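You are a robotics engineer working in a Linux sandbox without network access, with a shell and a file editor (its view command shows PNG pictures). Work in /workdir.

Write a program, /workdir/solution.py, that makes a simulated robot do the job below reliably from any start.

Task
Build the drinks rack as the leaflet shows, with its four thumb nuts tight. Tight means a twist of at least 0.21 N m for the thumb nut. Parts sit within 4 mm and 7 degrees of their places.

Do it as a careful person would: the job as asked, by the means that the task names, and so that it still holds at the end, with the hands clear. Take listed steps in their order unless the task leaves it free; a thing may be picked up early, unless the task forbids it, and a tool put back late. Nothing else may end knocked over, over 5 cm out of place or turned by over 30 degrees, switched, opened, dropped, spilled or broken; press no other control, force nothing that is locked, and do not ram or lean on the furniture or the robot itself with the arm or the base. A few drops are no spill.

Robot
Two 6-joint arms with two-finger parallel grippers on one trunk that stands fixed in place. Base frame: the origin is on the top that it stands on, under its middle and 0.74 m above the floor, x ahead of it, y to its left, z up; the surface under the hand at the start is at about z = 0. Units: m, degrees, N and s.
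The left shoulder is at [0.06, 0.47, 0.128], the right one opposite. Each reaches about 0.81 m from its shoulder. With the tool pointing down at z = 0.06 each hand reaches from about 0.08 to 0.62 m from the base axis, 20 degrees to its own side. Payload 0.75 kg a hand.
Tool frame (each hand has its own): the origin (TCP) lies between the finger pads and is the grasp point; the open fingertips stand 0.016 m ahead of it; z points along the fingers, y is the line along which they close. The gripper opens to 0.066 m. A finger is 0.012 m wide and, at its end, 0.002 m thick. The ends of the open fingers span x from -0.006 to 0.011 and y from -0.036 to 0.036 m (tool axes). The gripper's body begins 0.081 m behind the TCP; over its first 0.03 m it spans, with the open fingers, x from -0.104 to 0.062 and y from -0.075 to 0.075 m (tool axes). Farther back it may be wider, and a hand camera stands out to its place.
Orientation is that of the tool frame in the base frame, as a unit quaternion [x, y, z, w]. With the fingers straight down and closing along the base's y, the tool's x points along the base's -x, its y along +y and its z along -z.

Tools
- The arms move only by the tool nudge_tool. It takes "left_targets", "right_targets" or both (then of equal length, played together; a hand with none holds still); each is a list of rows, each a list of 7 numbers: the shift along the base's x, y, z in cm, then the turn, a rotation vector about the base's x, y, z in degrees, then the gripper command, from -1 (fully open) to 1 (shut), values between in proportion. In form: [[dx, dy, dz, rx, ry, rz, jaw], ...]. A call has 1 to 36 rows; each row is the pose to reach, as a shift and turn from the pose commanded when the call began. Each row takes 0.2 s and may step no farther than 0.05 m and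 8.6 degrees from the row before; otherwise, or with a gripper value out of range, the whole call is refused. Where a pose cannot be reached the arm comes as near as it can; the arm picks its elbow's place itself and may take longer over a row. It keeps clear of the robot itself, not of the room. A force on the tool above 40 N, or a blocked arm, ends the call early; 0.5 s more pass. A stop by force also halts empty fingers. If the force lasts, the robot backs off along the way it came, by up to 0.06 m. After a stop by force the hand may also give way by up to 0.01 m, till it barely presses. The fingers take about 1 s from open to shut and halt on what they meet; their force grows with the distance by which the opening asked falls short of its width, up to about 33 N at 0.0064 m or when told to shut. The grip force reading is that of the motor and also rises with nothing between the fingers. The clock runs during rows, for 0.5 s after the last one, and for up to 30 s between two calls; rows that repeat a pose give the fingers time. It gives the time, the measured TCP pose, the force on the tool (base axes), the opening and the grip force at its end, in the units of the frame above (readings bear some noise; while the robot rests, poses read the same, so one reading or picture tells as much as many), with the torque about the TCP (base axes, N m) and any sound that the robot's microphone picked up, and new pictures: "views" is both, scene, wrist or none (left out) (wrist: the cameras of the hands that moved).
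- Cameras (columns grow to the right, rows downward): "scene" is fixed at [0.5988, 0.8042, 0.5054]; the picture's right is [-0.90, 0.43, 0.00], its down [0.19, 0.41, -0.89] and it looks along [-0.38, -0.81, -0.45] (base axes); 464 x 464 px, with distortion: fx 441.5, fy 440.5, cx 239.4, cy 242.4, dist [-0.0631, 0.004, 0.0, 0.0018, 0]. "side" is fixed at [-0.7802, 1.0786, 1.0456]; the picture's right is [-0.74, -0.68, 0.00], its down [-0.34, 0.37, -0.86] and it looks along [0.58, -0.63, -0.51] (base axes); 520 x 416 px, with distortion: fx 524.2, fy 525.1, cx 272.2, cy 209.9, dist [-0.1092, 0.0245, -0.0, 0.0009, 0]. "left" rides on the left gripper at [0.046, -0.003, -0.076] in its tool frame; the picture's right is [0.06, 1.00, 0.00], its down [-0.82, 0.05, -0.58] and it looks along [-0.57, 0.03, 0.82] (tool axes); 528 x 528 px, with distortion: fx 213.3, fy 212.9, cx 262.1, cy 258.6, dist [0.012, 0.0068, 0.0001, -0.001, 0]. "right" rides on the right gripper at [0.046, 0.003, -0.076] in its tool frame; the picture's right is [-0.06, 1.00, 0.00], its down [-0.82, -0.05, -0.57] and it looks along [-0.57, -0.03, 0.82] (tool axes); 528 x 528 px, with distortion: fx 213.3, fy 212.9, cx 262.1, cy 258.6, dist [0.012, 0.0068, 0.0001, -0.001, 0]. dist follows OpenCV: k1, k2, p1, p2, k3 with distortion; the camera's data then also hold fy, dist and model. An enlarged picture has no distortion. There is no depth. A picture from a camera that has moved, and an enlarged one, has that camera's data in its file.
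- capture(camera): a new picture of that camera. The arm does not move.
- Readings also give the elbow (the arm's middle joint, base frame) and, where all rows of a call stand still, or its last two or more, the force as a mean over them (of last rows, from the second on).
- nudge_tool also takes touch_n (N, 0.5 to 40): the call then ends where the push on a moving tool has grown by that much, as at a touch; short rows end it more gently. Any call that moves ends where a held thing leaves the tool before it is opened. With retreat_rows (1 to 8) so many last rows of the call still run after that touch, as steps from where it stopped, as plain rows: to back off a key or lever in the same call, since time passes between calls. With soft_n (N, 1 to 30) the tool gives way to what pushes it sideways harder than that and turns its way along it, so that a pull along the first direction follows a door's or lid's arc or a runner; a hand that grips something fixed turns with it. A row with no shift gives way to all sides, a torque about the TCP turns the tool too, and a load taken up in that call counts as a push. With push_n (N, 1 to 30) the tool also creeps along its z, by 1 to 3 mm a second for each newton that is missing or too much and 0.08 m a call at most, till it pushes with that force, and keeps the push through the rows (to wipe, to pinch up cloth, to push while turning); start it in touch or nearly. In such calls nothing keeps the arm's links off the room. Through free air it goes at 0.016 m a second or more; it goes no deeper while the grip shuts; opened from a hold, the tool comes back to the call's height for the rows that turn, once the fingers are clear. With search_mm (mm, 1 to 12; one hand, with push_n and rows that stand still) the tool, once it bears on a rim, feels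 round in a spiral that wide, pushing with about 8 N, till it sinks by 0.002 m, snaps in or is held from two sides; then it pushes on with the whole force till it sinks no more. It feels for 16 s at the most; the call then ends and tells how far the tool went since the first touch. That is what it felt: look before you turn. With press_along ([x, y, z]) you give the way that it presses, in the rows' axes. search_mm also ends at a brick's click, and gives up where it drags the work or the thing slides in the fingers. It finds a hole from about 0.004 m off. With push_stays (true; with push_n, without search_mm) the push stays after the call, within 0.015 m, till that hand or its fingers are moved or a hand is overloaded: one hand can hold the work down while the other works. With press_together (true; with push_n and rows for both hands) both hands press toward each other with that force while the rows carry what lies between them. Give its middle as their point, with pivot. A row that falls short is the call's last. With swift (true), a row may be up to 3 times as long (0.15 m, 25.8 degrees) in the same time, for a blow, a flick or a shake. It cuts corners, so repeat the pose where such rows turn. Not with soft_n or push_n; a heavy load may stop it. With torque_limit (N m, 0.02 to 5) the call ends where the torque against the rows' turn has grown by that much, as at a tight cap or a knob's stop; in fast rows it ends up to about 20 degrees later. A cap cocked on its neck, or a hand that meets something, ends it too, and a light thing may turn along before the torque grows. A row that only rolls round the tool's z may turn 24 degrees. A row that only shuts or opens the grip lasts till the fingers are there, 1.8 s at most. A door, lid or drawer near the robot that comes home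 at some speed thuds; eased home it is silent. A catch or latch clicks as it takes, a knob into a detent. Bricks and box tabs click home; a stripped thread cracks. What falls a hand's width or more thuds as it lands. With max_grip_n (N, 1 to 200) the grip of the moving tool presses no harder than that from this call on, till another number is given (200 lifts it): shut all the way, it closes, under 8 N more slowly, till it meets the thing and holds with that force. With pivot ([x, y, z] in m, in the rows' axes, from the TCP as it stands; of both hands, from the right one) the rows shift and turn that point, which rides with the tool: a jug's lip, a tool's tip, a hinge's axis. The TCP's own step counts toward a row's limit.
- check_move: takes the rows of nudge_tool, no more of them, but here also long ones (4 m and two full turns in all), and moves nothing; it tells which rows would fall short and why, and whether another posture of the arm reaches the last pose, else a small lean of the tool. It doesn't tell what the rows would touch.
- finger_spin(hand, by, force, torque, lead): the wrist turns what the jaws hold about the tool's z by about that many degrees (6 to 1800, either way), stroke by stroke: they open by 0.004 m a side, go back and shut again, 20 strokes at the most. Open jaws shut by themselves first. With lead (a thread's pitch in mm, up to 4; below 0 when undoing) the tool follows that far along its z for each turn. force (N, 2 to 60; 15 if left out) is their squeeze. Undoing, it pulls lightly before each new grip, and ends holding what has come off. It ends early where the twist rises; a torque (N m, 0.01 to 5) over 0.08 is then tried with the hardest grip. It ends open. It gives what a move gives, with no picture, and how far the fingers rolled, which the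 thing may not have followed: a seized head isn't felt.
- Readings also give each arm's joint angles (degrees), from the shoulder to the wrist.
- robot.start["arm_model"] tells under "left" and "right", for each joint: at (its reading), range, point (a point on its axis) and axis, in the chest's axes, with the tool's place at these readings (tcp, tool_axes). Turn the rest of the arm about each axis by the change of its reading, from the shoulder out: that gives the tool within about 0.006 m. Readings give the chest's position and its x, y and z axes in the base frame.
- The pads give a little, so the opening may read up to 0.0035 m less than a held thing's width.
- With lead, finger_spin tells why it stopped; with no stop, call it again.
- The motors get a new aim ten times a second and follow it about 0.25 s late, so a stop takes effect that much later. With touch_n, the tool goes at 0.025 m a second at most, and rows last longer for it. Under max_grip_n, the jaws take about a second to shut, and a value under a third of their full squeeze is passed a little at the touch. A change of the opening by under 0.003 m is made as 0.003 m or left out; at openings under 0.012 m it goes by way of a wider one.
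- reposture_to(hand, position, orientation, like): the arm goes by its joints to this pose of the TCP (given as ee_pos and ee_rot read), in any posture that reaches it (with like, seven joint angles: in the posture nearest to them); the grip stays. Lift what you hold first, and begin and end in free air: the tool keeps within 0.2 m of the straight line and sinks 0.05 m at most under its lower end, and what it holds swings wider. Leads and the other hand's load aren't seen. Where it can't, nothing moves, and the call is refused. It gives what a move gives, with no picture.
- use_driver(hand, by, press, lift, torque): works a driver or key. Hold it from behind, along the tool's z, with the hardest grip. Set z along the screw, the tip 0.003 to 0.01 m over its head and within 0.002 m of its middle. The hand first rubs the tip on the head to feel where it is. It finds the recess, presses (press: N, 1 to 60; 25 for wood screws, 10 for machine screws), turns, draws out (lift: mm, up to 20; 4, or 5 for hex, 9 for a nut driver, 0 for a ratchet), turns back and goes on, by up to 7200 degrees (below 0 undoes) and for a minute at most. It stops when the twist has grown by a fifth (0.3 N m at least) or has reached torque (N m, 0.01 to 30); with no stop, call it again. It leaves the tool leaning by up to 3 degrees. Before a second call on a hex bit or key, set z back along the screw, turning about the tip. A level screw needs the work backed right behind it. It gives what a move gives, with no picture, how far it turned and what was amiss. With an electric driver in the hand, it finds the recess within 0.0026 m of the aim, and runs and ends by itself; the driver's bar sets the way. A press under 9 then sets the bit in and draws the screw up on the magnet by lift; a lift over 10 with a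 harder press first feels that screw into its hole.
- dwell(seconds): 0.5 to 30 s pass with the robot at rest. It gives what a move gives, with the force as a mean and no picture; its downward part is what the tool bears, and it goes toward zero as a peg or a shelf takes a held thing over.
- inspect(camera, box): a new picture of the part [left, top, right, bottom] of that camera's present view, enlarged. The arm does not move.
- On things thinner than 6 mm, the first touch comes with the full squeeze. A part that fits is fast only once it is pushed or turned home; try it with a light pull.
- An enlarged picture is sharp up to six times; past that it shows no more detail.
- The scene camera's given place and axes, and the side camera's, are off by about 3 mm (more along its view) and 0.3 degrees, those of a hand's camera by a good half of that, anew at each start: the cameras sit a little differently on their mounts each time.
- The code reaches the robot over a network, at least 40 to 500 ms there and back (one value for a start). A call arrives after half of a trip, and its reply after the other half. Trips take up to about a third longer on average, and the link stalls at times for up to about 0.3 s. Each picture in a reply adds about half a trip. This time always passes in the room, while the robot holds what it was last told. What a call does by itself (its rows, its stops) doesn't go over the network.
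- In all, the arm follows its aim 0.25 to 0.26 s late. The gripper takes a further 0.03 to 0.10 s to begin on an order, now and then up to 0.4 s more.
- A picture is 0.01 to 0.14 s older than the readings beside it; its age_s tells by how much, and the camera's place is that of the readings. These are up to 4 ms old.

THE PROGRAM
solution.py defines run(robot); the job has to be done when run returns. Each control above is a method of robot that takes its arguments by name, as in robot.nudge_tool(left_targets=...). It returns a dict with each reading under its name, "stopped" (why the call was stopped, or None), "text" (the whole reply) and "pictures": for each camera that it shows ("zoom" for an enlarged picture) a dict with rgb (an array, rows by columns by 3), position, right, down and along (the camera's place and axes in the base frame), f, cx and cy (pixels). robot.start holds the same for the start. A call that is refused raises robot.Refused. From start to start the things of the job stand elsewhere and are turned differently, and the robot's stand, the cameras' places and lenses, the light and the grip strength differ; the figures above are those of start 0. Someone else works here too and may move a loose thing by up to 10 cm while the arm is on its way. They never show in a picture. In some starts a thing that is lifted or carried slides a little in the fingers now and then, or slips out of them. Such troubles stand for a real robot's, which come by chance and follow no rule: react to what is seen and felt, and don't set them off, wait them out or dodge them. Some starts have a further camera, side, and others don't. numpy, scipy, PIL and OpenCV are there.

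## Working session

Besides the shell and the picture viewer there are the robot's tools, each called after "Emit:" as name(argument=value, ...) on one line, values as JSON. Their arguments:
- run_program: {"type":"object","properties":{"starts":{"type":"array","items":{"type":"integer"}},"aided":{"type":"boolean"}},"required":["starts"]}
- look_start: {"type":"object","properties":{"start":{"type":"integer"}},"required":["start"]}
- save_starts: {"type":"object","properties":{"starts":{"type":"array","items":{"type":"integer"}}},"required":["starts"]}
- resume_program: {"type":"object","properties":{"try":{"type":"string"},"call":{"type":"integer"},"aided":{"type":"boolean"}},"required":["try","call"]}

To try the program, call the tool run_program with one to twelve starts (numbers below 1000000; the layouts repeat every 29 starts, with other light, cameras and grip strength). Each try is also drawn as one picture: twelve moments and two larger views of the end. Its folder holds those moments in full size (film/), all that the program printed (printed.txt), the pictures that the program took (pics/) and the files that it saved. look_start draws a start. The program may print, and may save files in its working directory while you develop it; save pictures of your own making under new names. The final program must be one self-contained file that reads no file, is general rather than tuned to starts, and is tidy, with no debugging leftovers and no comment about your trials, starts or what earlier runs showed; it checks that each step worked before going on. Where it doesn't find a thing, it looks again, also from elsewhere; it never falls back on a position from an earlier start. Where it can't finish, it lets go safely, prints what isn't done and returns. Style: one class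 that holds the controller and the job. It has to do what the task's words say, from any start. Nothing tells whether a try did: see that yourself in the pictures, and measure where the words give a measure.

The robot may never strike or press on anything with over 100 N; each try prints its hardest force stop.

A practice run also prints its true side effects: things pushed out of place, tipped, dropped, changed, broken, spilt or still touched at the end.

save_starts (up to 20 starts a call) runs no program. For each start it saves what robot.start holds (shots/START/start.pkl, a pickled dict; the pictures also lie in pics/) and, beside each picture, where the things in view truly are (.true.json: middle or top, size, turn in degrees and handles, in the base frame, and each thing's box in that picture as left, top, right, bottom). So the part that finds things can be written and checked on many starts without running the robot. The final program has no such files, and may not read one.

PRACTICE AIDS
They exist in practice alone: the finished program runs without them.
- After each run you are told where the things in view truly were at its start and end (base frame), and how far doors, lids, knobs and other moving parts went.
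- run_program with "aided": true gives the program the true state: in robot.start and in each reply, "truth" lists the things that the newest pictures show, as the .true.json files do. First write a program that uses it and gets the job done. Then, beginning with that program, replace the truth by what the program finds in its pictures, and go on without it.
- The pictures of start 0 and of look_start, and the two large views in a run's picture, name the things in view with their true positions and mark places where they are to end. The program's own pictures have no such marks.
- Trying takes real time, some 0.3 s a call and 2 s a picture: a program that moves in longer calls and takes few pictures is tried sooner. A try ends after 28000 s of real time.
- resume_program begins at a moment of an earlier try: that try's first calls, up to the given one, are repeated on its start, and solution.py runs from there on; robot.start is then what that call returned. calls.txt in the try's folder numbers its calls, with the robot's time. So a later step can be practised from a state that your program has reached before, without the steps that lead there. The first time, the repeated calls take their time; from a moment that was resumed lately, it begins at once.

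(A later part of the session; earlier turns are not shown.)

```bash
cd /workdir; cat dev/plan.py
```

```text
from core import *

# ---------------------------------------------------------------- room taken up by an arm

def finger_points():
    """Points on one shut finger (on the side of +y), in the tool's frame."""
    points = []
    for z in np.linspace(16, -80, 13):
        low, high, inner, outer = (np.interp(-z, (-16, 40, 61, 82), row) for row in
                                   ((-2, -16, -21, -22), (10, 21, 28, 22), (0, 5, 5, 5), (2.5, 24, 28, 29)))
        points += [(x, y, z) for x in np.linspace(low, high, 2 if z > -8 else 4) for y in (inner, outer)]
    return np.array(points) * MM


FINGER_POINTS = finger_points()
# Balls (x, y, z, radius) round the gripper's body, in the tool's frame, and round the arm's links.
BODY_BALLS = np.array([(x, y, -95, 18) for x in (-12, 12) for y in range(-63, 64, 18)]
                      + [(x, y, z, 21) for x, z in ((-96, -110), (-74, -118), (-50, -122)) for y in (-10, 10)]
                      + [(48, 0, -85, 17), (32, 0, -92, 15), (0, 0, -130, 38), (0, 0, -160, 42), (0, 0, -195, 52)]) * MM
FOREARM_BALLS = np.array([(x, 0, 0, 48 if x > 170 or x < 40 else 32) for x in range(0, 300, 35)]) * MM
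UPPER_BALLS = np.array([(0, 0, z, 42) for z in range(60, 301, 40)]) * MM
# The robot keeps its hands off its own body: heights, and the radii of the barred zones there.
PEDESTAL_ZONE, MAST_ZONE = ((.09, .11, .18, .22), (.116, .06, .06, 0)), ((.045, .11), (.063, .03))
MAST_FOOT, MAST_LEAN = .08, 16 * DEG

TAG_COLOURS = ('green', 'blue', 'purple', 'red', 'orange', 'yellow')
SMALL = TAG_COLOURS + ('nut',)
PAD = np.array([3.5, 0, 8]) * MM
JOINT_REACH = np.array([.5, .5, .45, .25, .25, .18])
# Ways to grip: the part's axis along which the fingers close, its width there, the point down to
# which the fingertips go (mm), and how much less the grip is liked.
GRIPS = dict(
    divider=[(1, 5, (0, 0, 16), 0), (1, 5, (22, 0, 16), 1), (1, 5, (-22, 0, 16), 1), (1, 5, (0, 0, 26), 1)],
    post=[(axis, 20, (0, 0, z), cost) for axis in (0, 1) for z, cost in ((120, .5), (100, 0), (78, .2))],
    sign=[(0, 5, (0, 0, 18), 0), (0, 5, (0, 0, 32), 1)],
    deck=[(1, 12, (2, y, FLOOR + .8), 0) for y in (43, -43)],
    **{colour: [(0, 12, (0, 0, 11), 0), (1, 36, (0, 0, 11), 1.)] for colour in TAG_COLOURS})
NUT_WIDTH = 28.3 * MM
TURNS = dict(post=4, sign=1, deck=1, nut=6)
DEPTH = dict(divider=.012, sign=.012, post=.028, deck=.016, nut=.007, **{colour: .008 for colour in TAG_COLOURS})


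def hand_balls(opening, load=None):
    finger = FINGER_POINTS + (0, opening / 2, 0)
    points = np.r_[finger, finger * [1, -1, 1], np.zeros((0, 3)) if load is None else load]
    return np.r_[BODY_BALLS, np.c_[points, np.full(len(points), MM)]]


def pad_height(tilt):
    """How far the middle of the pads is over the fingertips' lowest corner, at a tilt in degrees."""
    return (8 * np.cos(tilt * DEG) + 5.5 * np.sin(abs(tilt) * DEG)) * MM


def grips_for(kind):
    """Tool poses in the part's frame."""
    if kind == 'nut':
        axes = [(pointing(yaw * DEG, tilt * DEG), tilt) for yaw in range(0, 360, 20) for tilt in (0, 20, 35)]
        return [Record(T=pose(.011 * UP - R @ PAD, R), width=NUT_WIDTH, cost=tilt / 30, tilt=tilt) for R, tilt in axes]
    grips = []
    for axis, width, point, cost in GRIPS[kind]:
        for yaw in (0, 180):
            for tilt in range(-80, 81, 10):
                axes = pointing((yaw + 90 * (1 - axis)) * DEG, tilt * DEG)
                pad = np.array(point) * MM + pad_height(tilt) * UP
                grips.append(Record(T=pose(pad - axes @ PAD, axes), width=width * MM, tilt=tilt,
                                    cost=cost + (tilt / 40) ** 2 * (1 if tilt > 0 else 1.5)))
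    return grips


def loose_grips(kind, T, floor, skews=(0,)):
    """Grips from above on a part that lies at T in any way, with the fingertips just over the floor."""
    low, high = SHAPES[kind].boxes[0]
    middle, corners = apply(T, (low + high) / 2), apply(T, SHAPES[kind].corners)
    ways = [UP, -UP] + [spin(2, yaw * DEG)[0] for yaw in range(0, 360, 30 if kind == 'nut' else 90)]
    shifts, grips = (0,) if kind == 'nut' else (0, .28, -.28), []
    for way, skew, tilt, shift in product(ways, skews, (0, 20, -20, 35, -35, 50, -50), shifts):
        closing = spin(2, skew * DEG) @ T[:3, :3] @ way
        width = np.ptp(corners @ closing)
        if width < FULL_OPEN - .004 and abs(closing[2]) < .4:
            across = unit(np.cross(closing, -UP))
            axes = np.c_[across, closing, np.cross(across, closing)] @ spin(1, tilt * DEG)
            pad = middle + shift * across * (np.abs(across @ T[:3, :3]) @ (high - low))
            pad[2] = max(pad[2], max(floor, corners[:, 2].min()) + pad_height(tilt) + 1.7 * MM)
            grips.append(Record(T=inverse(T) @ pose(pad - axes @ PAD, axes), width=width, tilt=tilt,
                                cost=(tilt / 30) ** 2 + abs(shift) + abs(skew) / 10))
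    return grips


def hull_points(form):
    """Points along the edges of a shape's boxes."""
    points = []
    for low, high in form.boxes:
        ticks = [np.linspace(a, b, int((b - a) / .02) + 2) for a, b in zip(low, high)]
        grid = np.stack(np.meshgrid(*ticks), -1).reshape(-1, 3)
        points.append(grid[((grid == low) | (grid == high)).sum(1) >= 2])
    return np.concatenate(points)


def awkwardness(q):
    _, _, elbow, forearm, pitch, roll = q / DEG
    return ((forearm / 70) ** 2 + (roll / 200) ** 2 + (max(0, 40 - pitch) / 20) ** 2
            + (max(0, -35 - elbow, elbow - 60) / 20) ** 2)


def hands_apart(first, second):
    """Whether two hands can grip one part at a time, and each of them come and go with open fingers."""
    for (a, b), back in product(((first, second), (second, first)), (0, .02, .04)):
        T = inverse(b.T) @ a.T @ pose((0, 0, -back))
        finger = np.concatenate([FINGER_POINTS + (0, a.width / 2 + spare, 0) for spare in (0, .009)])
        points = apply(T, np.r_[finger, finger * [1, -1, 1]])
        for side, form in FINGERS.items():
            outside = (points - (0, side * b.width / 2, 0)) @ form.planes[:, :3].T - form.planes[:, 3]
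            if np.maximum.reduceat(outside, form.first, 1).min() < 4 * MM:
                return False
        balls = np.r_[np.c_[points, np.zeros(len(points))], np.c_[apply(T, BODY_BALLS[:, :3]), BODY_BALLS[:, 3]]]
        if (cdist(balls[:, :3], BODY_BALLS[:, :3]) - balls[:, 3:] - BODY_BALLS[:, 3]).min() < .02:
            return False
    return True


class Planner(Core):
    def furnish(self):
        for arm in self.arms:
            self.new_thing('housing', pose(arm.shoulder * [1, 1, 0]))
        for kind, place in (('pedestal', self.left.shoulder), ('pedestal', self.right.shoulder), ('foot', UP)):
            for k in range(4):
                self.new_thing(kind, pose(place * [1, 1, 0], spin(2, k * np.pi / 4)))
        self.new_thing('mast', pose(MAST_FOOT * UP, spin(1, -MAST_LEAN)))
        self.random = np.random.default_rng(0)
        self.grips = {kind: grips_for(kind) for kind in DEPTH}

    def balls(self, arm, q, opening, load=None):
        """Balls round the hand with its load, the forearm and the upper arm."""
        frames = self.frames(arm, q)
        return [np.c_[apply(frames[link], balls[:, :3]), balls[:, 3]]
                for link, balls in ((6, hand_balls(opening, load)), (2, FOREARM_BALLS), (1, UPPER_BALLS))]

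    def load(self, arm):
        thing = self.held(arm)
        return None if thing is None else apply(thing.T, hull_points(thing.shape))

    def obstacles(self, arm, ignore=(), both=True):
        """What this arm has to keep clear of: the boxes of all things and, with both, the other arm."""
        skipped = list(ignore) + self.family(arm) + ([] if both else self.family(self.other(arm)))
        shapes = [(SHAPES[kind], np.eye(4)) for kind in ('table', 'room')]
        shapes += [(thing.shape, self.where(thing)) for thing in self.things if not any(thing is t for t in skipped)]
        if self.base.T is None or self.tray.T is None:
            shapes.append((SHAPES['clutter'], np.eye(4)))
        if self.deck.T is None and self.deck.fallen:
            shapes.append((SHAPES['heap'], self.deck.last))
        other = self.other(arm)
        return Record(centres=np.concatenate([apply(T, form.boxes.mean(1)) for form, T in shapes]),
                      axes=np.concatenate([np.tile(T[:3, :3], (len(form.boxes), 1, 1)) for form, T in shapes]),
                      halves=np.concatenate([(form.boxes[:, 1] - form.boxes[:, 0]) / 2 for form, _ in shapes]),
                      balls=np.concatenate(self.balls(other, other.q, other.width)) if both else None, guarded=True)

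    @staticmethod
    def gap(balls, room):
        """The least distance from the balls to the boxes, if it is under 5 cm."""
        middle = (balls[:, :3].min(0) + balls[:, :3].max(0)) / 2
        radius = (np.linalg.norm(balls[:, :3] - middle, axis=1) + balls[:, 3]).max()
        outside = np.abs(np.einsum('bi,bij->bj', middle - room.centres, room.axes)) - room.halves
        near = np.linalg.norm(np.maximum(outside, 0), axis=1) < radius + .05
        if not near.any():
            return .05
        outside = np.abs((balls[:, :3] - room.centres[near, None]) @ room.axes[near]) - room.halves[near, None]
        distance = np.sqrt((np.maximum(outside, 0) ** 2).sum(2).min(0))
        if not distance.all():
            distance += np.minimum(outside.max(2).min(0), 0)
        return min(.05, (distance - balls[:, 3]).min())

    def guard_gap(self, arm, q, opening):
        """How far a hand, as commanded, is outside the zones round the pedestal and the mast that are barred to it."""
        balls = hand_balls(opening)
        x, y, z = (apply(links(self.resting_aim(arm, q))[6], balls[:, :3]) + arm.shoulder).T
        pedestal = np.hypot(x - arm.shoulder[0], y - arm.shoulder[1]) - np.interp(z, *PEDESTAL_ZONE)
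        mast = np.hypot(x - np.minimum((MAST_FOOT - z) * np.tan(MAST_LEAN), 0), y) - np.interp(z, *MAST_ZONE)
        return (np.minimum(pedestal, mast) - balls[:, 3]).min() - self.caution

    def clearance(self, arm, q, room, opening, load=None):
        hand, forearm, upper = self.balls(arm, q, opening, load)
        gap = min(self.gap(balls, room) for balls in (hand, forearm, upper[2:]))
        if room.guarded and hand[:, 0].min() < .26:
            gap = min(gap, self.guard_gap(arm, q, opening))
        pairs = [(hand, upper)]
        if room.balls is not None:
            pairs.append((np.r_[hand[:len(BODY_BALLS)], hand[len(BODY_BALLS)::3], forearm, upper], room.balls[::2]))
        for a, b in pairs:
            gap = min(gap, (cdist(a[:, :3], b[:, :3]) - a[:, 3:] - b[:, 3]).min() - .02)
        return gap

    # ------------------------------------------------------------ paths

    def line(self, arm, start, end, step=.01, margin=0.):
        """Postures that take the tool straight from start to end, or None."""
        motion = untwist(end @ inverse(start), start[:3, 3])
        count = int(max(np.linalg.norm(motion[:3]) / step, np.linalg.norm(motion[3:]) / (6 * DEG))) + 1
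        path = [self.posture(arm, twist(motion * (k + 1) / count, start[:3, 3]) @ start, margin) for k in range(count)]
        if any(q is None for q in path) or np.abs(np.diff(path, axis=0)).max(initial=0) > 1:
            return None
        return path

    @staticmethod
    def between(a, b, step):
        """Postures on the straight way in joint space, about step metres apart."""
        count = int(np.linalg.norm((b - a) * JOINT_REACH) / step) + 1
        return [a + (b - a) * (k + 1) / count for k in range(count)]

    def detours(self, arm, goal):
        """Postures by way of which the arm may get to goal: at first those just over the straight way."""
        start, end = (self.frames(arm, q)[6] for q in (arm.q, goal))
        poses = [raised(T, height) for height in (.03, .06, .1, .14, .18, .22) for T in (start, end)]
        for spread in np.linspace(.5, 3, 240):
            along, turned = self.random.uniform(-.1, 1.1, 2)
            place = start[:3, 3] + along * (end - start)[:3, 3] + self.random.normal(size=3) * .04 * spread
            place[2] = max(start[2, 3], end[2, 3]) + self.random.uniform(-.02, .08) * spread
            poses.append(pose(place, turn(turned * turn_of(end @ inverse(start))) @ start[:3, :3]))
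        for k, T in enumerate(poses):
            T = self.eased(arm, T, 12)
            if T is not None:
                yield self.posture(arm, T)
            if k > 60:
                q = arm.q + (goal - arm.q) * self.random.uniform(-.1, 1.1, 6)
                q += (self.random.normal(size=6) * [.15, .2, .2, .15, .15, .15] - [0, .2, .1, 0, 0, 0]) * k / 100
                yield np.clip(q, JOINT_LOW, JOINT_HIGH)

    def route(self, arm, goal):
        """Corners of a short clear way through joint space to the posture goal, or None."""
        room, load, opening = self.obstacles(arm), self.load(arm), max(arm.opening, arm.width)
        ends = [(q, self.clearance(arm, q, room, opening, load)) for q in (arm.q, goal)]
        stops = [arm.q, goal]

        def free(q):
            wanted = min([.022] + [gap - MM + .02 * np.abs(q - end).max() for end, gap in ends])
            return self.clearance(arm, q, room, opening, load) > wanted

        @cache
        def joined(a, b):
            way = self.between(stops[a], stops[b], .015)
            return all(free(way[k]) for k in np.argsort([-(k & -k) for k in range(1, len(way) + 1)]))

        detours = filter(free, self.detours(arm, goal))
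        for count in (0, 35, 90):
            stops += islice(detours, count)
            spans = cdist(stops * JOINT_REACH, stops * JOINT_REACH) + .02
            queue, reached = [(0, 0, [0])], set()
            while queue:
                _, length, way = heappop(queue)
                if way[-1] in reached or len(way) > 1 and not joined(*way[-2:]):
                    continue
                if way[-1] == 1:
                    return [stops[k] for k in way[1:]]
                reached.add(way[-1])
                for k, span in enumerate(spans[way[-1]]):
                    heappush(queue, (length + span + spans[k, 1], length + span, way + [k]))
        return None

    # ------------------------------------------------------------ choosing grips

    def eased(self, arm, T, most=25):
        """T, leaned away from the shoulder as far as it takes to reach it; None if that is more than most."""
        axis = unit(np.cross(T[:3, 3] - arm.shoulder, UP))
        for lean in range(0, most + 1):
            leaned = pose(T[:3, 3], turn(axis * lean * DEG) @ T[:3, :3])
            if self.posture(arm, leaned, 2 * DEG) is not None:
                return leaned
        return None

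    def strain(self, arm, T, kind):
        """How awkward it is to set a part in, or take it out, with the tool at T; infinite if the arm can't."""
        q = self.posture(arm, T, 3 * DEG)
        if q is None:
            return np.inf
        above = self.eased(arm, raised(T, DEPTH[kind] + .004), 4) if kind == 'nut' else raised(T, DEPTH[kind] + .03)
        higher = None if above is None else self.posture(arm, above, 2 * DEG)
        if higher is None or np.abs(q - higher).max() > 1:
            return np.inf
        return awkwardness(q)

    def fits(self, arm, T, grip, room):
        """The widest of the usual openings with which the hand is clear at T and on its way out, or None."""
        poses = [self.eased(arm, P) for P in (T, raised(T, .04), T @ pose((0, 0, -.03)))]
        if all(P is not None for P in poses):
            for spare in (.018, .010):
                opening = min(grip.width + spare, FULL_OPEN)
                if all(self.clearance(arm, self.posture(arm, P), room, opening) > 0 for P in poses):
                    return opening
        return None

    def options(self, thing, places, grips):
        """The arms and grips that reach a thing at any of the places, the easiest first."""
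        found = [Record(arm=arm, grip=grip, place=T, cost=grip.cost + self.strain(arm, T @ grip.T, thing.kind))
                 for grip in grips for T in places if (T @ grip.T)[2, 2] < -.3 for arm in self.arms]
        return sorted((option for option in found if np.isfinite(option.cost)), key=lambda option: option.cost)

    def plan(self, thing, goals):
        """How to take a thing to one of the goals or else to a halt on the way, or None.

        Gives the arm and grip that take it and those that put it; they differ if it has to be stood up."""
        rooms = {arm.name: self.obstacles(arm, [thing], both=False) for arm in self.arms}
        here, grips, checked = self.where(thing), self.grips[thing.kind], {}

        def clear(option, place):
            arm, T = option.arm, place @ option.grip.T
            key = (arm.name, T.tobytes())
            if key not in checked:
                checked[key] = self.fits(arm, T, option.grip, rooms[arm.name]) is not None
            return checked[key]

        def best_clear(options, count):
            return list(islice((option for option in options if clear(option, option.place)), count))

        if here[2, 2] < .7:
            halts = list(islice(self.halts(thing), 24))
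            takes = best_clear(self.options(thing, [here], loose_grips(thing.kind, here, self.floor(thing))), 24)
            return self.handover(thing, takes, self.options(thing, halts or goals, grips), clear, bool(halts))
        takes = self.options(thing, [here], grips)
        puts = [put for put in self.options(thing, goals, grips) if thing.kind != 'nut' or put.grip.tilt == 0]
        pairs = sorted(((take, put) for take in takes for put in puts if take.arm is put.arm and take.grip is put.grip),
                       key=lambda pair: pair[0].cost + pair[1].cost)
        best = next((Record(take=take, put=put, place=put.place, cost=take.cost + put.cost, halt=False)
                     for take, put in pairs if clear(take, here) and clear(put, put.place)), None)
        if best is not None and best.cost < 9:
            return best
        takes, puts = best_clear(takes, 12), best_clear(puts, 12)
        for halt in islice(self.halts(thing), 150 if takes and puts else 0):
            legs = []
            for choices in (takes, puts):
                ranked = sorted(((option.cost + self.strain(option.arm, halt @ option.grip.T, thing.kind), option)
                                 for option in choices), key=lambda entry: entry[0])
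                legs.append([entry for entry in ranked if np.isfinite(entry[0])])
            if all(legs) and (best is None or 6 + legs[0][0][0] + legs[1][0][0] < best.cost - .2):
                legs = [next((entry for entry in leg if clear(entry[1], halt)), None) for leg in legs]
                if all(legs) and (best is None or 6 + legs[0][0] + legs[1][0] < best.cost):
                    take = legs[0][1]
                    best = Record(take=take, put=take, place=halt, cost=6 + legs[0][0] + legs[1][0], halt=True)
        return best

    def handover(self, thing, takes, puts, clear, halt):
        """A plan in which one hand takes a lying thing and holds it out for the other, or None."""
        pairs = sorted(((take, put) for take in takes for put in puts if take.arm is not put.arm),
                       key=lambda pair: pair[0].cost + pair[1].cost)
        apart, plans = {}, []
        for take, put in pairs:
            key = (take.arm.name, id(take.grip), id(put.grip))
            if key not in apart:
                apart[key] = hands_apart(take.grip, put.grip)
            if apart[key] and clear(put, put.place):
                apart[key] = False
                cost, meeting = self.meeting(thing, take, put)
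                plans.append(Record(take=take, put=put, meeting=meeting, place=put.place, halt=halt,
                                    cost=12 + take.cost + put.cost + cost))
            if len(plans) > 5 and any(np.isfinite(plan.cost) for plan in plans) or len(plans) > 40:
                break
        return min((plan for plan in plans if np.isfinite(plan.cost)), key=lambda plan: plan.cost, default=None)

    def meeting(self, thing, *hands):
        """The cost and the pose of the easiest place in the air where both hands can hold a thing."""
        best, points = (np.inf, None), hull_points(thing.shape)
        stations = [(hand.arm, hand.grip.T @ pose((0, 0, -back)), self.obstacles(hand.arm, [thing], both=False))
                    for hand in hands for back in (0, .08)]
        for axes in Rotation.random(700, self.random).as_matrix():
            T = pose(self.random.uniform((.12, -.12, .14), (.32, .12, .4)), axes)
            postures = [self.posture(arm, T @ tool, 6 * DEG) for arm, tool, _ in stations]
            if all(q is not None for q in postures):
                cost = sum(map(awkwardness, postures)) / 2 + 10 * T[2, 3]
                if cost < best[0] and all(self.clearance(arm, q, room, FULL_OPEN, apply(inverse(tool), points)) > .035
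                                          for q, (arm, tool, room) in zip(postures, stations)):
                    best = cost, T
        return best

    def floor(self, thing):
        return self.level(apply(self.where(thing), middle_of(thing)), -UP)

    def pinch(self, thing):
        """A grip, square or not, and a free spot to which a part can be taken with it; or None."""
        here, rooms = self.where(thing), {arm.name: self.obstacles(arm, [thing], both=False) for arm in self.arms}
        foot = np.r_[apply(here, middle_of(thing))[:2], self.corners(thing)[:, 2].min()]
        halts = list(islice(self.halts(thing, pose(-foot) @ here), 120))
        takes = self.options(thing, [here], loose_grips(thing.kind, here, self.floor(thing), (0, 15, -15, 30, -30, 45)))
        for take in takes:
            gap = self.guard_gap(take.arm, self.posture(take.arm, here @ take.grip.T), take.grip.width + .01)
            take.cost += self.random.uniform(0, 3) + max(8 - gap / MM, 0)
        for take in sorted(takes, key=lambda take: take.cost):
            arm, room = take.arm, rooms[take.arm.name]
            take.opening = self.fits(arm, here @ take.grip.T, take.grip, Record(**vars(room) | dict(guarded=False)))
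            for k in self.random.permutation(len(halts)) if take.opening else ():
                T, take.place = halts[k] @ take.grip.T, halts[k]
                if self.strain(arm, T, thing.kind) < 3 and self.fits(arm, T, take.grip, room):
                    return take
        return None

    def halts(self, thing, rest=np.eye(4)):
        """Free poses on the table where a thing can be left as it rests (upright), those between the arms first."""
        if thing.kind in ('divider', 'sign') and rest[2, 2] > .7:
            return
        room, points = self.obstacles(self.left, [thing], both=False), hull_points(thing.shape)
        for field in ('centres', 'axes', 'halves'):
            setattr(room, field, getattr(room, field)[1:])
        spots = [(x, y, 0) for x in np.arange(.08, .5, .03) for y in np.arange(-.42, .43, .03)]
        for spot in sorted(spots, key=lambda spot: np.hypot(spot[0] - .17, 2 * spot[1])):
            for yaw in range(0, 360, 90 if thing.kind == 'nut' else 30):
                T = pose(spot, spin(2, yaw * DEG)) @ rest
                if self.gap(np.c_[apply(T, points), np.zeros(len(points))], room) > .025:
                    yield T
```

```bash
cd /workdir; cat dev/search.py
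```

```text
from plan import *

# ---------------------------------------------------------------- finding things

# Quarter turns about x and y that take an upright part to the ways in which it can rest.
RESTS = dict(nut=((0, 0), (2, 0), (1, 0), (3, 0)), divider=((1, 0),), sign=((0, 1),), post=((0, 0), (1, 0), (3, 0)),
             **{colour: ((0, 0), (1, 0), (0, 1)) for colour in TAG_COLOURS})
CELL = .004
WALL_POINTS = ([(x, y + side) for _, y in DIVIDER_SLOTS for x in range(-38, 43, 16) for side in (-3, 3)]
               + [(SIGN_SLOT[0], y) for y in range(-72, 73, 12)]
               + [(x + a, y + b) for x, y in TAG_SLOTS for a in (-8, 8) for b in (-16, 0, 16)])
FIELD = np.array([(-.07, -.58), (.68, .58)])
TINTED = list(COLOURS)[:12]


def tint(colours):
    return np.log(np.asarray(colours, np.float32) + 8) @ CONTRAST


def nearest_colour(tints):
    return np.argmin([(((tints - tint(COLOURS[name])) * np.float32([.2, 1, 1])) ** 2).sum(-1) for name in TINTED], 0)


def resting_poses(thing):
    """The ways in which a part can rest on a level surface, with its middle over the origin."""
    turns = [spin(0, x * np.pi / 2) @ spin(1, y * np.pi / 2) for x, y in RESTS[thing.kind]]
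    size = thing.shape.high - thing.shape.low
    return [pose(np.abs(R[2]) @ size / 2 * UP, R) @ pose(-middle_of(thing))
            for R in (turns[:1] if thing.kind == 'nut' and not thing.fallen else turns)]


class Search(Planner):
    def sort_colours(self, view):
        """Names the colour of each pixel (an index into TINTED), with the light judged by the table."""
        tints = np.log(cv2.GaussianBlur(view.image, (0, 0), .7)) @ CONTRAST
        arm, camera = view.arm, self.camera(view.arm)
        if view.f < 1.1 * arm.lens.f:
            ways = rays(view, np.dstack(np.meshgrid(np.arange(view.size[0]), np.arange(200)))) @ camera[:3, :3].T
            spots = camera[:2, 3] - ways[..., :2] * camera[2, 3] / np.minimum(ways[..., 2:], -1e-3)
            top = tints[:200][((spots > FIELD[0] + .1) & (spots < FIELD[1] - .05)).all(2)]
            if len(top) > 5000:
                green = np.median(top[top[:, 1] < np.percentile(top[:, 1], 15) + .05], axis=0)
                arm.casts += [green - tint(COLOURS['table'])] * int(green[1] < -.08)
        return nearest_colour(tints - np.median(arm.casts or [0], axis=0))

    def plate_guesses(self, view, colours, kind):
        """Poses at which the outline of a large flat thing fits the colours, seen from above."""
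        low, high = SHAPES[kind].boxes[0]
        x, y = np.meshgrid(*[np.arange(a - .1, b + .1, CELL) for a, b in FIELD.T])
        points = apply(inverse(self.camera(view.arm)), np.dstack([x, y, 0 * x + high[2]]))
        pixels = np.where(points[..., 2:] > .02, project(view, points), -9).astype(np.float32)
        body = TINTED.index('wood' if kind == 'tray' else 'plate')
        likeness = np.float32(colours == body) - np.float32(colours == TINTED.index('table'))
        above = cv2.remap(likeness, pixels[..., 0], pixels[..., 1], cv2.INTER_LINEAR)
        above[(x < FIELD[0, 0]) | (x > FIELD[1, 0]) | (y < FIELD[0, 1]) | (y > FIELD[1, 1])] = 0
        grid = np.dstack(np.meshgrid(*[np.arange(-55, 56) * CELL] * 2))
        yaws, scores = np.arange(0, 180, 4) * DEG, []
        for yaw in yaws:
            outside = (np.abs(grid @ spin(2, yaw)[:2, :2]) - (high - low)[:2] / 2).max(2)
            template = np.select([outside < -.03, outside < 0, outside < .02], [.4, 1, -1]).astype(np.float32)
            scores.append(cv2.filter2D(above, -1, template, borderType=cv2.BORDER_CONSTANT) / np.abs(template).sum())
        turned, scores = np.argmax(scores, axis=0), np.max(scores, axis=0)
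        for _ in range(2):
            best = np.unravel_index(scores.argmax(), scores.shape)
            if scores[best] < .4:
                return
            self.log('  peak', kind, scores[best], x[best], y[best], yaws[turned[best]] / DEG)
            scores[np.hypot(x - x[best], y - y[best]) < .15] = 0
            yield [pose((x[best], y[best], 0), spin(2, yaws[turned[best]] + half)) @ pose(-(low + high) * [.5, .5, 0])
                   for half in (0, np.pi)]

    def tumbled_guesses(self, view, colours):
        """Poses near where the deck fell, at any height and lean, at which it accounts best for the picture."""
        plate, high, last = TINTED.index('plate'), self.deck.shape.boxes[0, 1], self.deck.last
        expected = cv2.resize(self.expected(view)[0], tuple(view.size.tolist()), interpolation=cv2.INTER_NEAREST)
        cover = np.select([(expected < 0) | (colours == TINTED.index('nut')), colours != plate, expected == plate],
                          [0, -1, .2], 1)
        light = np.log(view.image.mean(2))
        dark = np.clip(cv2.morphologyEx(light, cv2.MORPH_BLACKHAT, np.ones((17, 17))) - .2, 0, .6) * (expected >= 0)
        face = np.array(list(product(np.linspace(-.9, .9, 8), np.linspace(-.95, .95, 16), (1,)))) * high
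        walls = np.array([(x, y, FLOOR + 5) for x, y in WALL_POINTS]) * MM
        points, to_camera = np.r_[face, walls] - high[2] * UP, inverse(self.camera(view.arm))
        heading = spin(2, np.arctan2(last[1, 0], last[0, 0]))
        for width in (1, 1, 2, 4):
            prior = np.array([.02 * width, .08, .06, .4, .1 * width, .12 * width])
            samples = self.random.normal(size=(6000, 6)) * prior + (0, 0, .05, 0, 0, 0)
            for spread in .5 * .8 ** np.arange(14):
                axes = heading @ Rotation.from_euler('yxz', samples[:, [4, 3, 5]]).as_matrix()
                places = last[:3, 3] * [1, 1, 0] + samples[:, :3] @ heading.T
                places[:, 2] = np.abs(places[:, 2]) + high[2] + np.abs(axes[:, 2, :2]) @ high[:2]
                seen = apply(to_camera, points @ axes.transpose(0, 2, 1) + places[:, None])
                columns, rows = np.clip(project(view, seen) + 1.5, 0, view.size + 1).astype(int).transpose(2, 0, 1)
                size = -(seen @ (to_camera[:3, :3] @ axes[:, :, 2:]))[..., 0] / np.linalg.norm(seen, axis=2) ** 3
                lines = np.pad(cv2.GaussianBlur(dark, (0, 0), 1 + 12 * spread), 1)
                scores = ((np.pad(cover, 1)[rows, columns] * np.clip(size, 0, 40))[:, :len(face)].mean(1) / 12
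                          + lines[rows, columns][:, len(face):].mean(1) * 3 - lines[rows, columns][:, :len(face)].mean(1) * 3
                          - .01 * ((samples / prior) ** 2).sum(1) - (size.min(1) < 1))
                best = np.argsort(-scores)[:80]
                samples = np.repeat(samples[best], 25, 0)
                samples += self.random.normal(size=samples.shape) * spread * (.04, .06, .05, .3, .2, .2)
            self.log('  tumbled', scores[best[0]], places[best[0]] * 1000, axes[best[0], :, 2])
            if scores[best[0]] > .1:
                yield [pose(places[best[0]], axes[best[0]] @ spin(2, half)) @ pose(-high[2] * UP) for half in (0, np.pi)]

    def suppose(self, thing, view, T, deviations):
        """Sets a thing at T, where this view seems to show it, so that its error follows the camera's."""
        self.believe(thing, T, deviations)
        ray, J = T[:3, 3] - self.camera(view.arm)[:3, 3], self.sensitivity(view.arm, T[:3, 3])
        J[:2] -= np.outer(ray[:2] / ray[2], J[2])
        J[2:5] = 0
        follows = np.eye(len(self.doubt))
        follows[thing.states] += carry_over(pose(axes=T[:3, :3].T), np.zeros(3)) @ J
        self.doubt = follows @ self.doubt @ follows.T

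    def find_plates(self, view, colours):
        """Finds those of the base, the deck and the tray that are still unknown."""
        for alike in ((self.base, self.deck), (self.tray,)):
            if all(thing.T is not None for thing in alike):
                continue
            deviations, finds = doubts(6, .1, .03, 2.5), self.plate_guesses(view, colours, alike[0].kind)
            if alike[-1].fallen:
                deviations, finds = doubts(6, 8, 4, 2.5), self.tumbled_guesses(view, colours)
            for guesses in finds:
                if any(t.T is not None and np.linalg.norm((self.where(t) - guesses[0])[:3, 3]) < .07 for t in alike):
                    continue
                fits = []
                for thing, T in product([thing for thing in alike if thing.T is None], guesses):
                    self.suppose(thing, view, T, deviations)
                    fits.append((self.compare(view, thing), thing))
                    fits[-1][0].good = True
                    self.log('measure', view, thing, fits[-1][0])
                    thing.T = None
                fits.sort(key=lambda entry: -entry[0].score)
                if fits and fits[0][0].count > 200 and fits[0][0].score > max(.62, fits[1][0].score + .08):
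                    fit, thing = fits[0]
                    self.suppose(thing, view, fit.T, deviations)
                    self.measure(view, thing)
                    if all(t.T is not None for t in alike):
                        break

    def expected(self, view):
        """For every third pixel, the colour (-1 if unsure) and the index of the thing that should show there."""
        grid = np.dstack(np.meshgrid(*[np.arange(1, n, 3) for n in view.size]))
        _, colour, who = cast(self.scene(view.arm), rays(view, grid.reshape(-1, 2)), view.up)
        names = np.where(np.isnan(colour[:, 0]), -1, nearest_colour(tint(colour)))
        return names.reshape(grid.shape[:2]), who.reshape(grid.shape[:2])

    def level(self, eye, ray):
        """The height of the plate, or of the table, on which a ray from eye comes down."""
        for plate in (self.deck, self.base, self.tray):
            if plate.T is not None:
                T, (low, high) = self.where(plate), plate.shape.boxes[0]
                spot = apply(inverse(T), eye + ray * (T[2, 3] + high[2] + .008 - eye[2]) / ray[2])
                if (low < spot)[:2].all() and (spot < high)[:2].all() and T[2, 3] + high[2] < eye[2]:
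                    return T[2, 3] + high[2]
        return 0

    def part_guesses(self, view, colours, thing):
        """For each patch of a part's colour that nothing accounts for: the resting poses that cover it best."""
        kind, form, camera, expected = thing.kind, thing.shape, self.camera(view.arm), self.expected(view)[0]
        name = TINTED.index(dict(post='plate', sign='card').get(kind, kind))
        blind = cv2.resize(np.uint8((expected == name) | (expected < 0)), tuple(view.size.tolist()),
                           interpolation=cv2.INTER_NEAREST) > 0
        likeness = np.where(blind, 0, np.where(colours == name, 1, -1)).astype(np.float32)
        mask = cv2.morphologyEx(np.uint8(likeness > 0), cv2.MORPH_OPEN, np.ones((3, 3)))
        _, _, stats, centres = cv2.connectedComponentsWithStats(mask)
        eye, cell, found = camera[:3, 3], np.linalg.norm(form.high - form.low) / 40, []
        for ray, area in zip(rays(view, centres[1:]) @ camera[:3, :3].T, stats[1:, cv2.CC_STAT_AREA]):
            if unit(ray)[2] > -.55:
                continue
            level = self.level(eye, ray) if thing.fallen else 0
            spot = eye + ray * (level + .01 - eye[2]) / ray[2]
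            if ((spot[:2] < FIELD[0]).any() or (spot[:2] > FIELD[1]).any()
                    or area * ((eye[2] - level) / ray[2] / view.f) ** 2 < 1.5e-4):
                continue
            guesses = []
            for rest in resting_poses(thing):
                height = level + apply(rest, middle_of(thing))[2]
                spot = eye + ray * (height - eye[2]) / ray[2]
                x, y = np.meshgrid(*[at + np.arange(-60, 61) * cell for at in spot[:2]])
                pixels = project(view, apply(inverse(camera), np.dstack([x, y, 0 * x + height]))).astype(np.float32)
                above = cv2.remap(likeness, pixels[..., 0], pixels[..., 1], cv2.INTER_LINEAR)
                turned = []
                for yaw in np.arange(0, 1 if kind == 'nut' and abs(rest[2, 2]) > .5 else 180, 10) * DEG:
                    T = pose((*spot[:2], level), spin(2, yaw)) @ rest
                    corners = apply(T, form.corners) - eye
                    corners = (eye + corners * (height - eye[2]) / corners[:, 2:] - spot)[:, :2] / cell + 45
                    inside = cv2.fillConvexPoly(np.zeros((91, 91), np.float32),
                                                cv2.convexHull(np.int32(corners * 16)), 1, cv2.LINE_8, 4)
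                    rim = cv2.dilate(inside, np.ones((7, 7))) - inside
                    score = cv2.matchTemplate(above, inside / inside.sum() - rim / (rim.sum() + 1), cv2.TM_CCORR) / 2
                    row, column = np.unravel_index(score.argmax(), score.shape)
                    turned.append((score.max(), pose(((column - 15) * cell, (row - 15) * cell, 0)) @ T))
                guesses += sorted(turned, key=lambda guess: -guess[0])[:2]
            guesses.sort(key=lambda guess: -guess[0])
            if guesses[0][0] > .35:
                found.append([guess for guess in guesses if guess[0] > guesses[0][0] - .15])
        return sorted(found, key=lambda guesses: -guesses[0][0])

    def in_the_open(self, thing):
        """Whether the middle of a thing's upper part lies outside all other things."""
        corners, room = self.corners(thing), self.obstacles(self.left, [thing], both=False)
        point = corners.mean(0) * [1, 1, 0] + (corners[:, 2].max() - .002) * UP
        return self.gap(np.r_[point, 0][None], room) > 0

    def corners(self, thing):
        return apply(self.where(thing), thing.shape.corners)

    def find_part(self, arm, thing, T):
        """Takes an enlarged look at what may be the thing at T, and keeps the resting pose that matches best."""
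        self.believe(thing, T, doubts(3, .3, .5, 5))
        shown = self.in_the_open(thing) and self.seen(arm, self.where(arm), thing) > .3
        corners, thing.T = self.corners(thing), None
        if not shown:
            return
        view = self.photograph(arm, corners, .025)
        fits, flat, askew = [], doubts(2, .3, .5, 6), doubts(2.5, 3, 13, 6)
        leans = [pose(.008 * UP, turn(.6 * spin(2, k * np.pi / 3)[0])) for k in range(6)]
        ways = [(np.eye(4), flat)] + [(lean, askew) for lean in [pose(.004 * UP)] + leans] * thing.fallen
        for guesses in self.part_guesses(view, self.sort_colours(view), thing)[:1]:
            for (lean, deviations), (cover, T) in product(ways, guesses):
                if lean[2, 2] < 1 and max((entry[0] for entry in fits), default=0) > 1.5:
                    break
                middle = apply(T, middle_of(thing))
                T = pose(middle) @ lean @ pose(-middle) @ T
                self.suppose(thing, view, T, deviations)
                fit = self.compare(view, thing)
                fit.good = fit.score > .62 and fit.count > 25 and cover > .45 and self.in_the_open(thing)
                self.log('measure', view, thing, fit)
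                self.log('    cover', round(float(cover), 2), T[:3, 2], T[:3, 3] * 1000, deviations is askew)
                merit = fit.score + cover + .08 * max(T[2, 2], 0) - .15 * (deviations is askew)
                fits += [(merit, T, deviations)] * int(fit.good)
        thing.T = None
        if fits:
            self.suppose(thing, view, *max(fits, key=lambda entry: entry[0])[1:])
            self.measure(view, thing)
            thing.fallen |= bool(thing.T[2, 2] < .7)
            self.log('FOUND', thing.kind, thing.T[:3, 3] * 1000, thing.T[2, 2].round(2))
            self.log('check', thing)

    def seen(self, arm, tool, target):
        """The share of a thing, or of some points, that the hand's camera has in sight with the tool at this pose."""
        points = target if isinstance(target, np.ndarray) else apply(self.where(target), hull_points(target.shape))
        points = apply(inverse(self.camera(arm, tool)), points)
        pixels = project(arm.lens, points) / arm.lens.size
        shapes = [entry for entry, thing in zip_longest(self.scene(arm, tool), self.things) if thing is not target]
        depth = cast(shapes, points / points[:, 2:], UP)[0]
        framed = ((pixels > .02) & (pixels < (.98, .85))).all(1) & (points[:, 2] > .02)
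        return np.mean(framed & (depth > points[:, 2] - .015))

    def track(self, view, plate):
        """Measures a plate; where the picture shows plainly that it has been pushed, looks for it nearby."""
        whole = plate.parent or plate
        if whole is not plate:
            self.measure(view, whole, least=.5, count=60)
        if self.measure(view, plate, count=60) or not plate.astray:
            return
        self.loosen(whole, doubts(7, 0, 0, 2.5))
        guesses = [whole.T @ pose((x, y, 0), spin(2, yaw * DEG))
                   for x, y, yaw in product((0, -.022, .022), (0, -.022, .022), (0, -7, 7))]
        self.log('ASTRAY', plate.kind)
        wide = self.photograph(view.arm)
        if not (self.measure(wide, whole, least=.5, count=100)
                or self.measure(wide, whole, guesses[1:], least=.55, count=100, enough=.65)):
            raise RuntimeError(f'the {plate.kind} is not where it was')
        self.measure(view, plate, count=60)

    def look_round(self, arm):
        """Takes a wide picture, drops what has gone from its place and looks for all that is missing."""
        if not arm.fingers_seen:
            arm.fingers_seen = self.measure(self.photograph(arm, self.corners(arm)), arm, least=.75)
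        view = self.photograph(arm)
        plates = (self.base, self.deck, self.tray)
        for thing in plates:
            if thing.T is not None and thing.parent is None:
                self.measure(view, thing, count=100)
        colours = self.sort_colours(view)
        if all(thing.T is not None for thing in (self.base, self.tray)):
            who, bare = self.expected(view)[1], colours[1::3, 1::3] == TINTED.index('table')
            for k, thing in list(enumerate(self.things)):
                loose = thing.kind in DEPTH and thing.parent is None
                if loose and (who == k).sum() > 25 and bare[who == k].mean() > (.2 if thing is self.deck else .7):
                    self.loosen(thing, doubts(2, .2, .3, 3))
                    if not self.measure(self.photograph(arm, self.corners(thing), .03), thing, least=.55):
                        self.log('GONE', thing.kind, bare[who == k].mean())
                        self.lose(thing)
        self.find_plates(view, colours)
        if any(thing.T is None for thing in plates):
            return
        if self.leaflet.T is None:
            self.find_leaflet(view)
        for kind in {thing.kind: 0 for thing in self.everything if thing.T is None and thing.kind in DEPTH}:
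            missing = [thing for thing in self.everything if thing.T is None and thing.kind == kind]
            for guesses in self.part_guesses(view, colours, missing[-1])[:5]:
                if missing:
                    self.find_part(arm, missing[-1], guesses[0][1])
                    missing = [thing for thing in missing if thing.T is None]

    def find_leaflet(self, view):
        """The leaflet leans somewhere behind the base."""
        guesses = [self.base.T @ pose((x, 0, 0), spin(1, 30 * DEG)) for x in np.arange(.125, .3, .03)]
        self.suppose(self.leaflet, view, guesses[2], doubts(8, .5, .5, 2))
        if not self.measure(view, self.leaflet, guesses[:2] + guesses[3:], least=.65, count=50):
            self.leaflet.T = None
```

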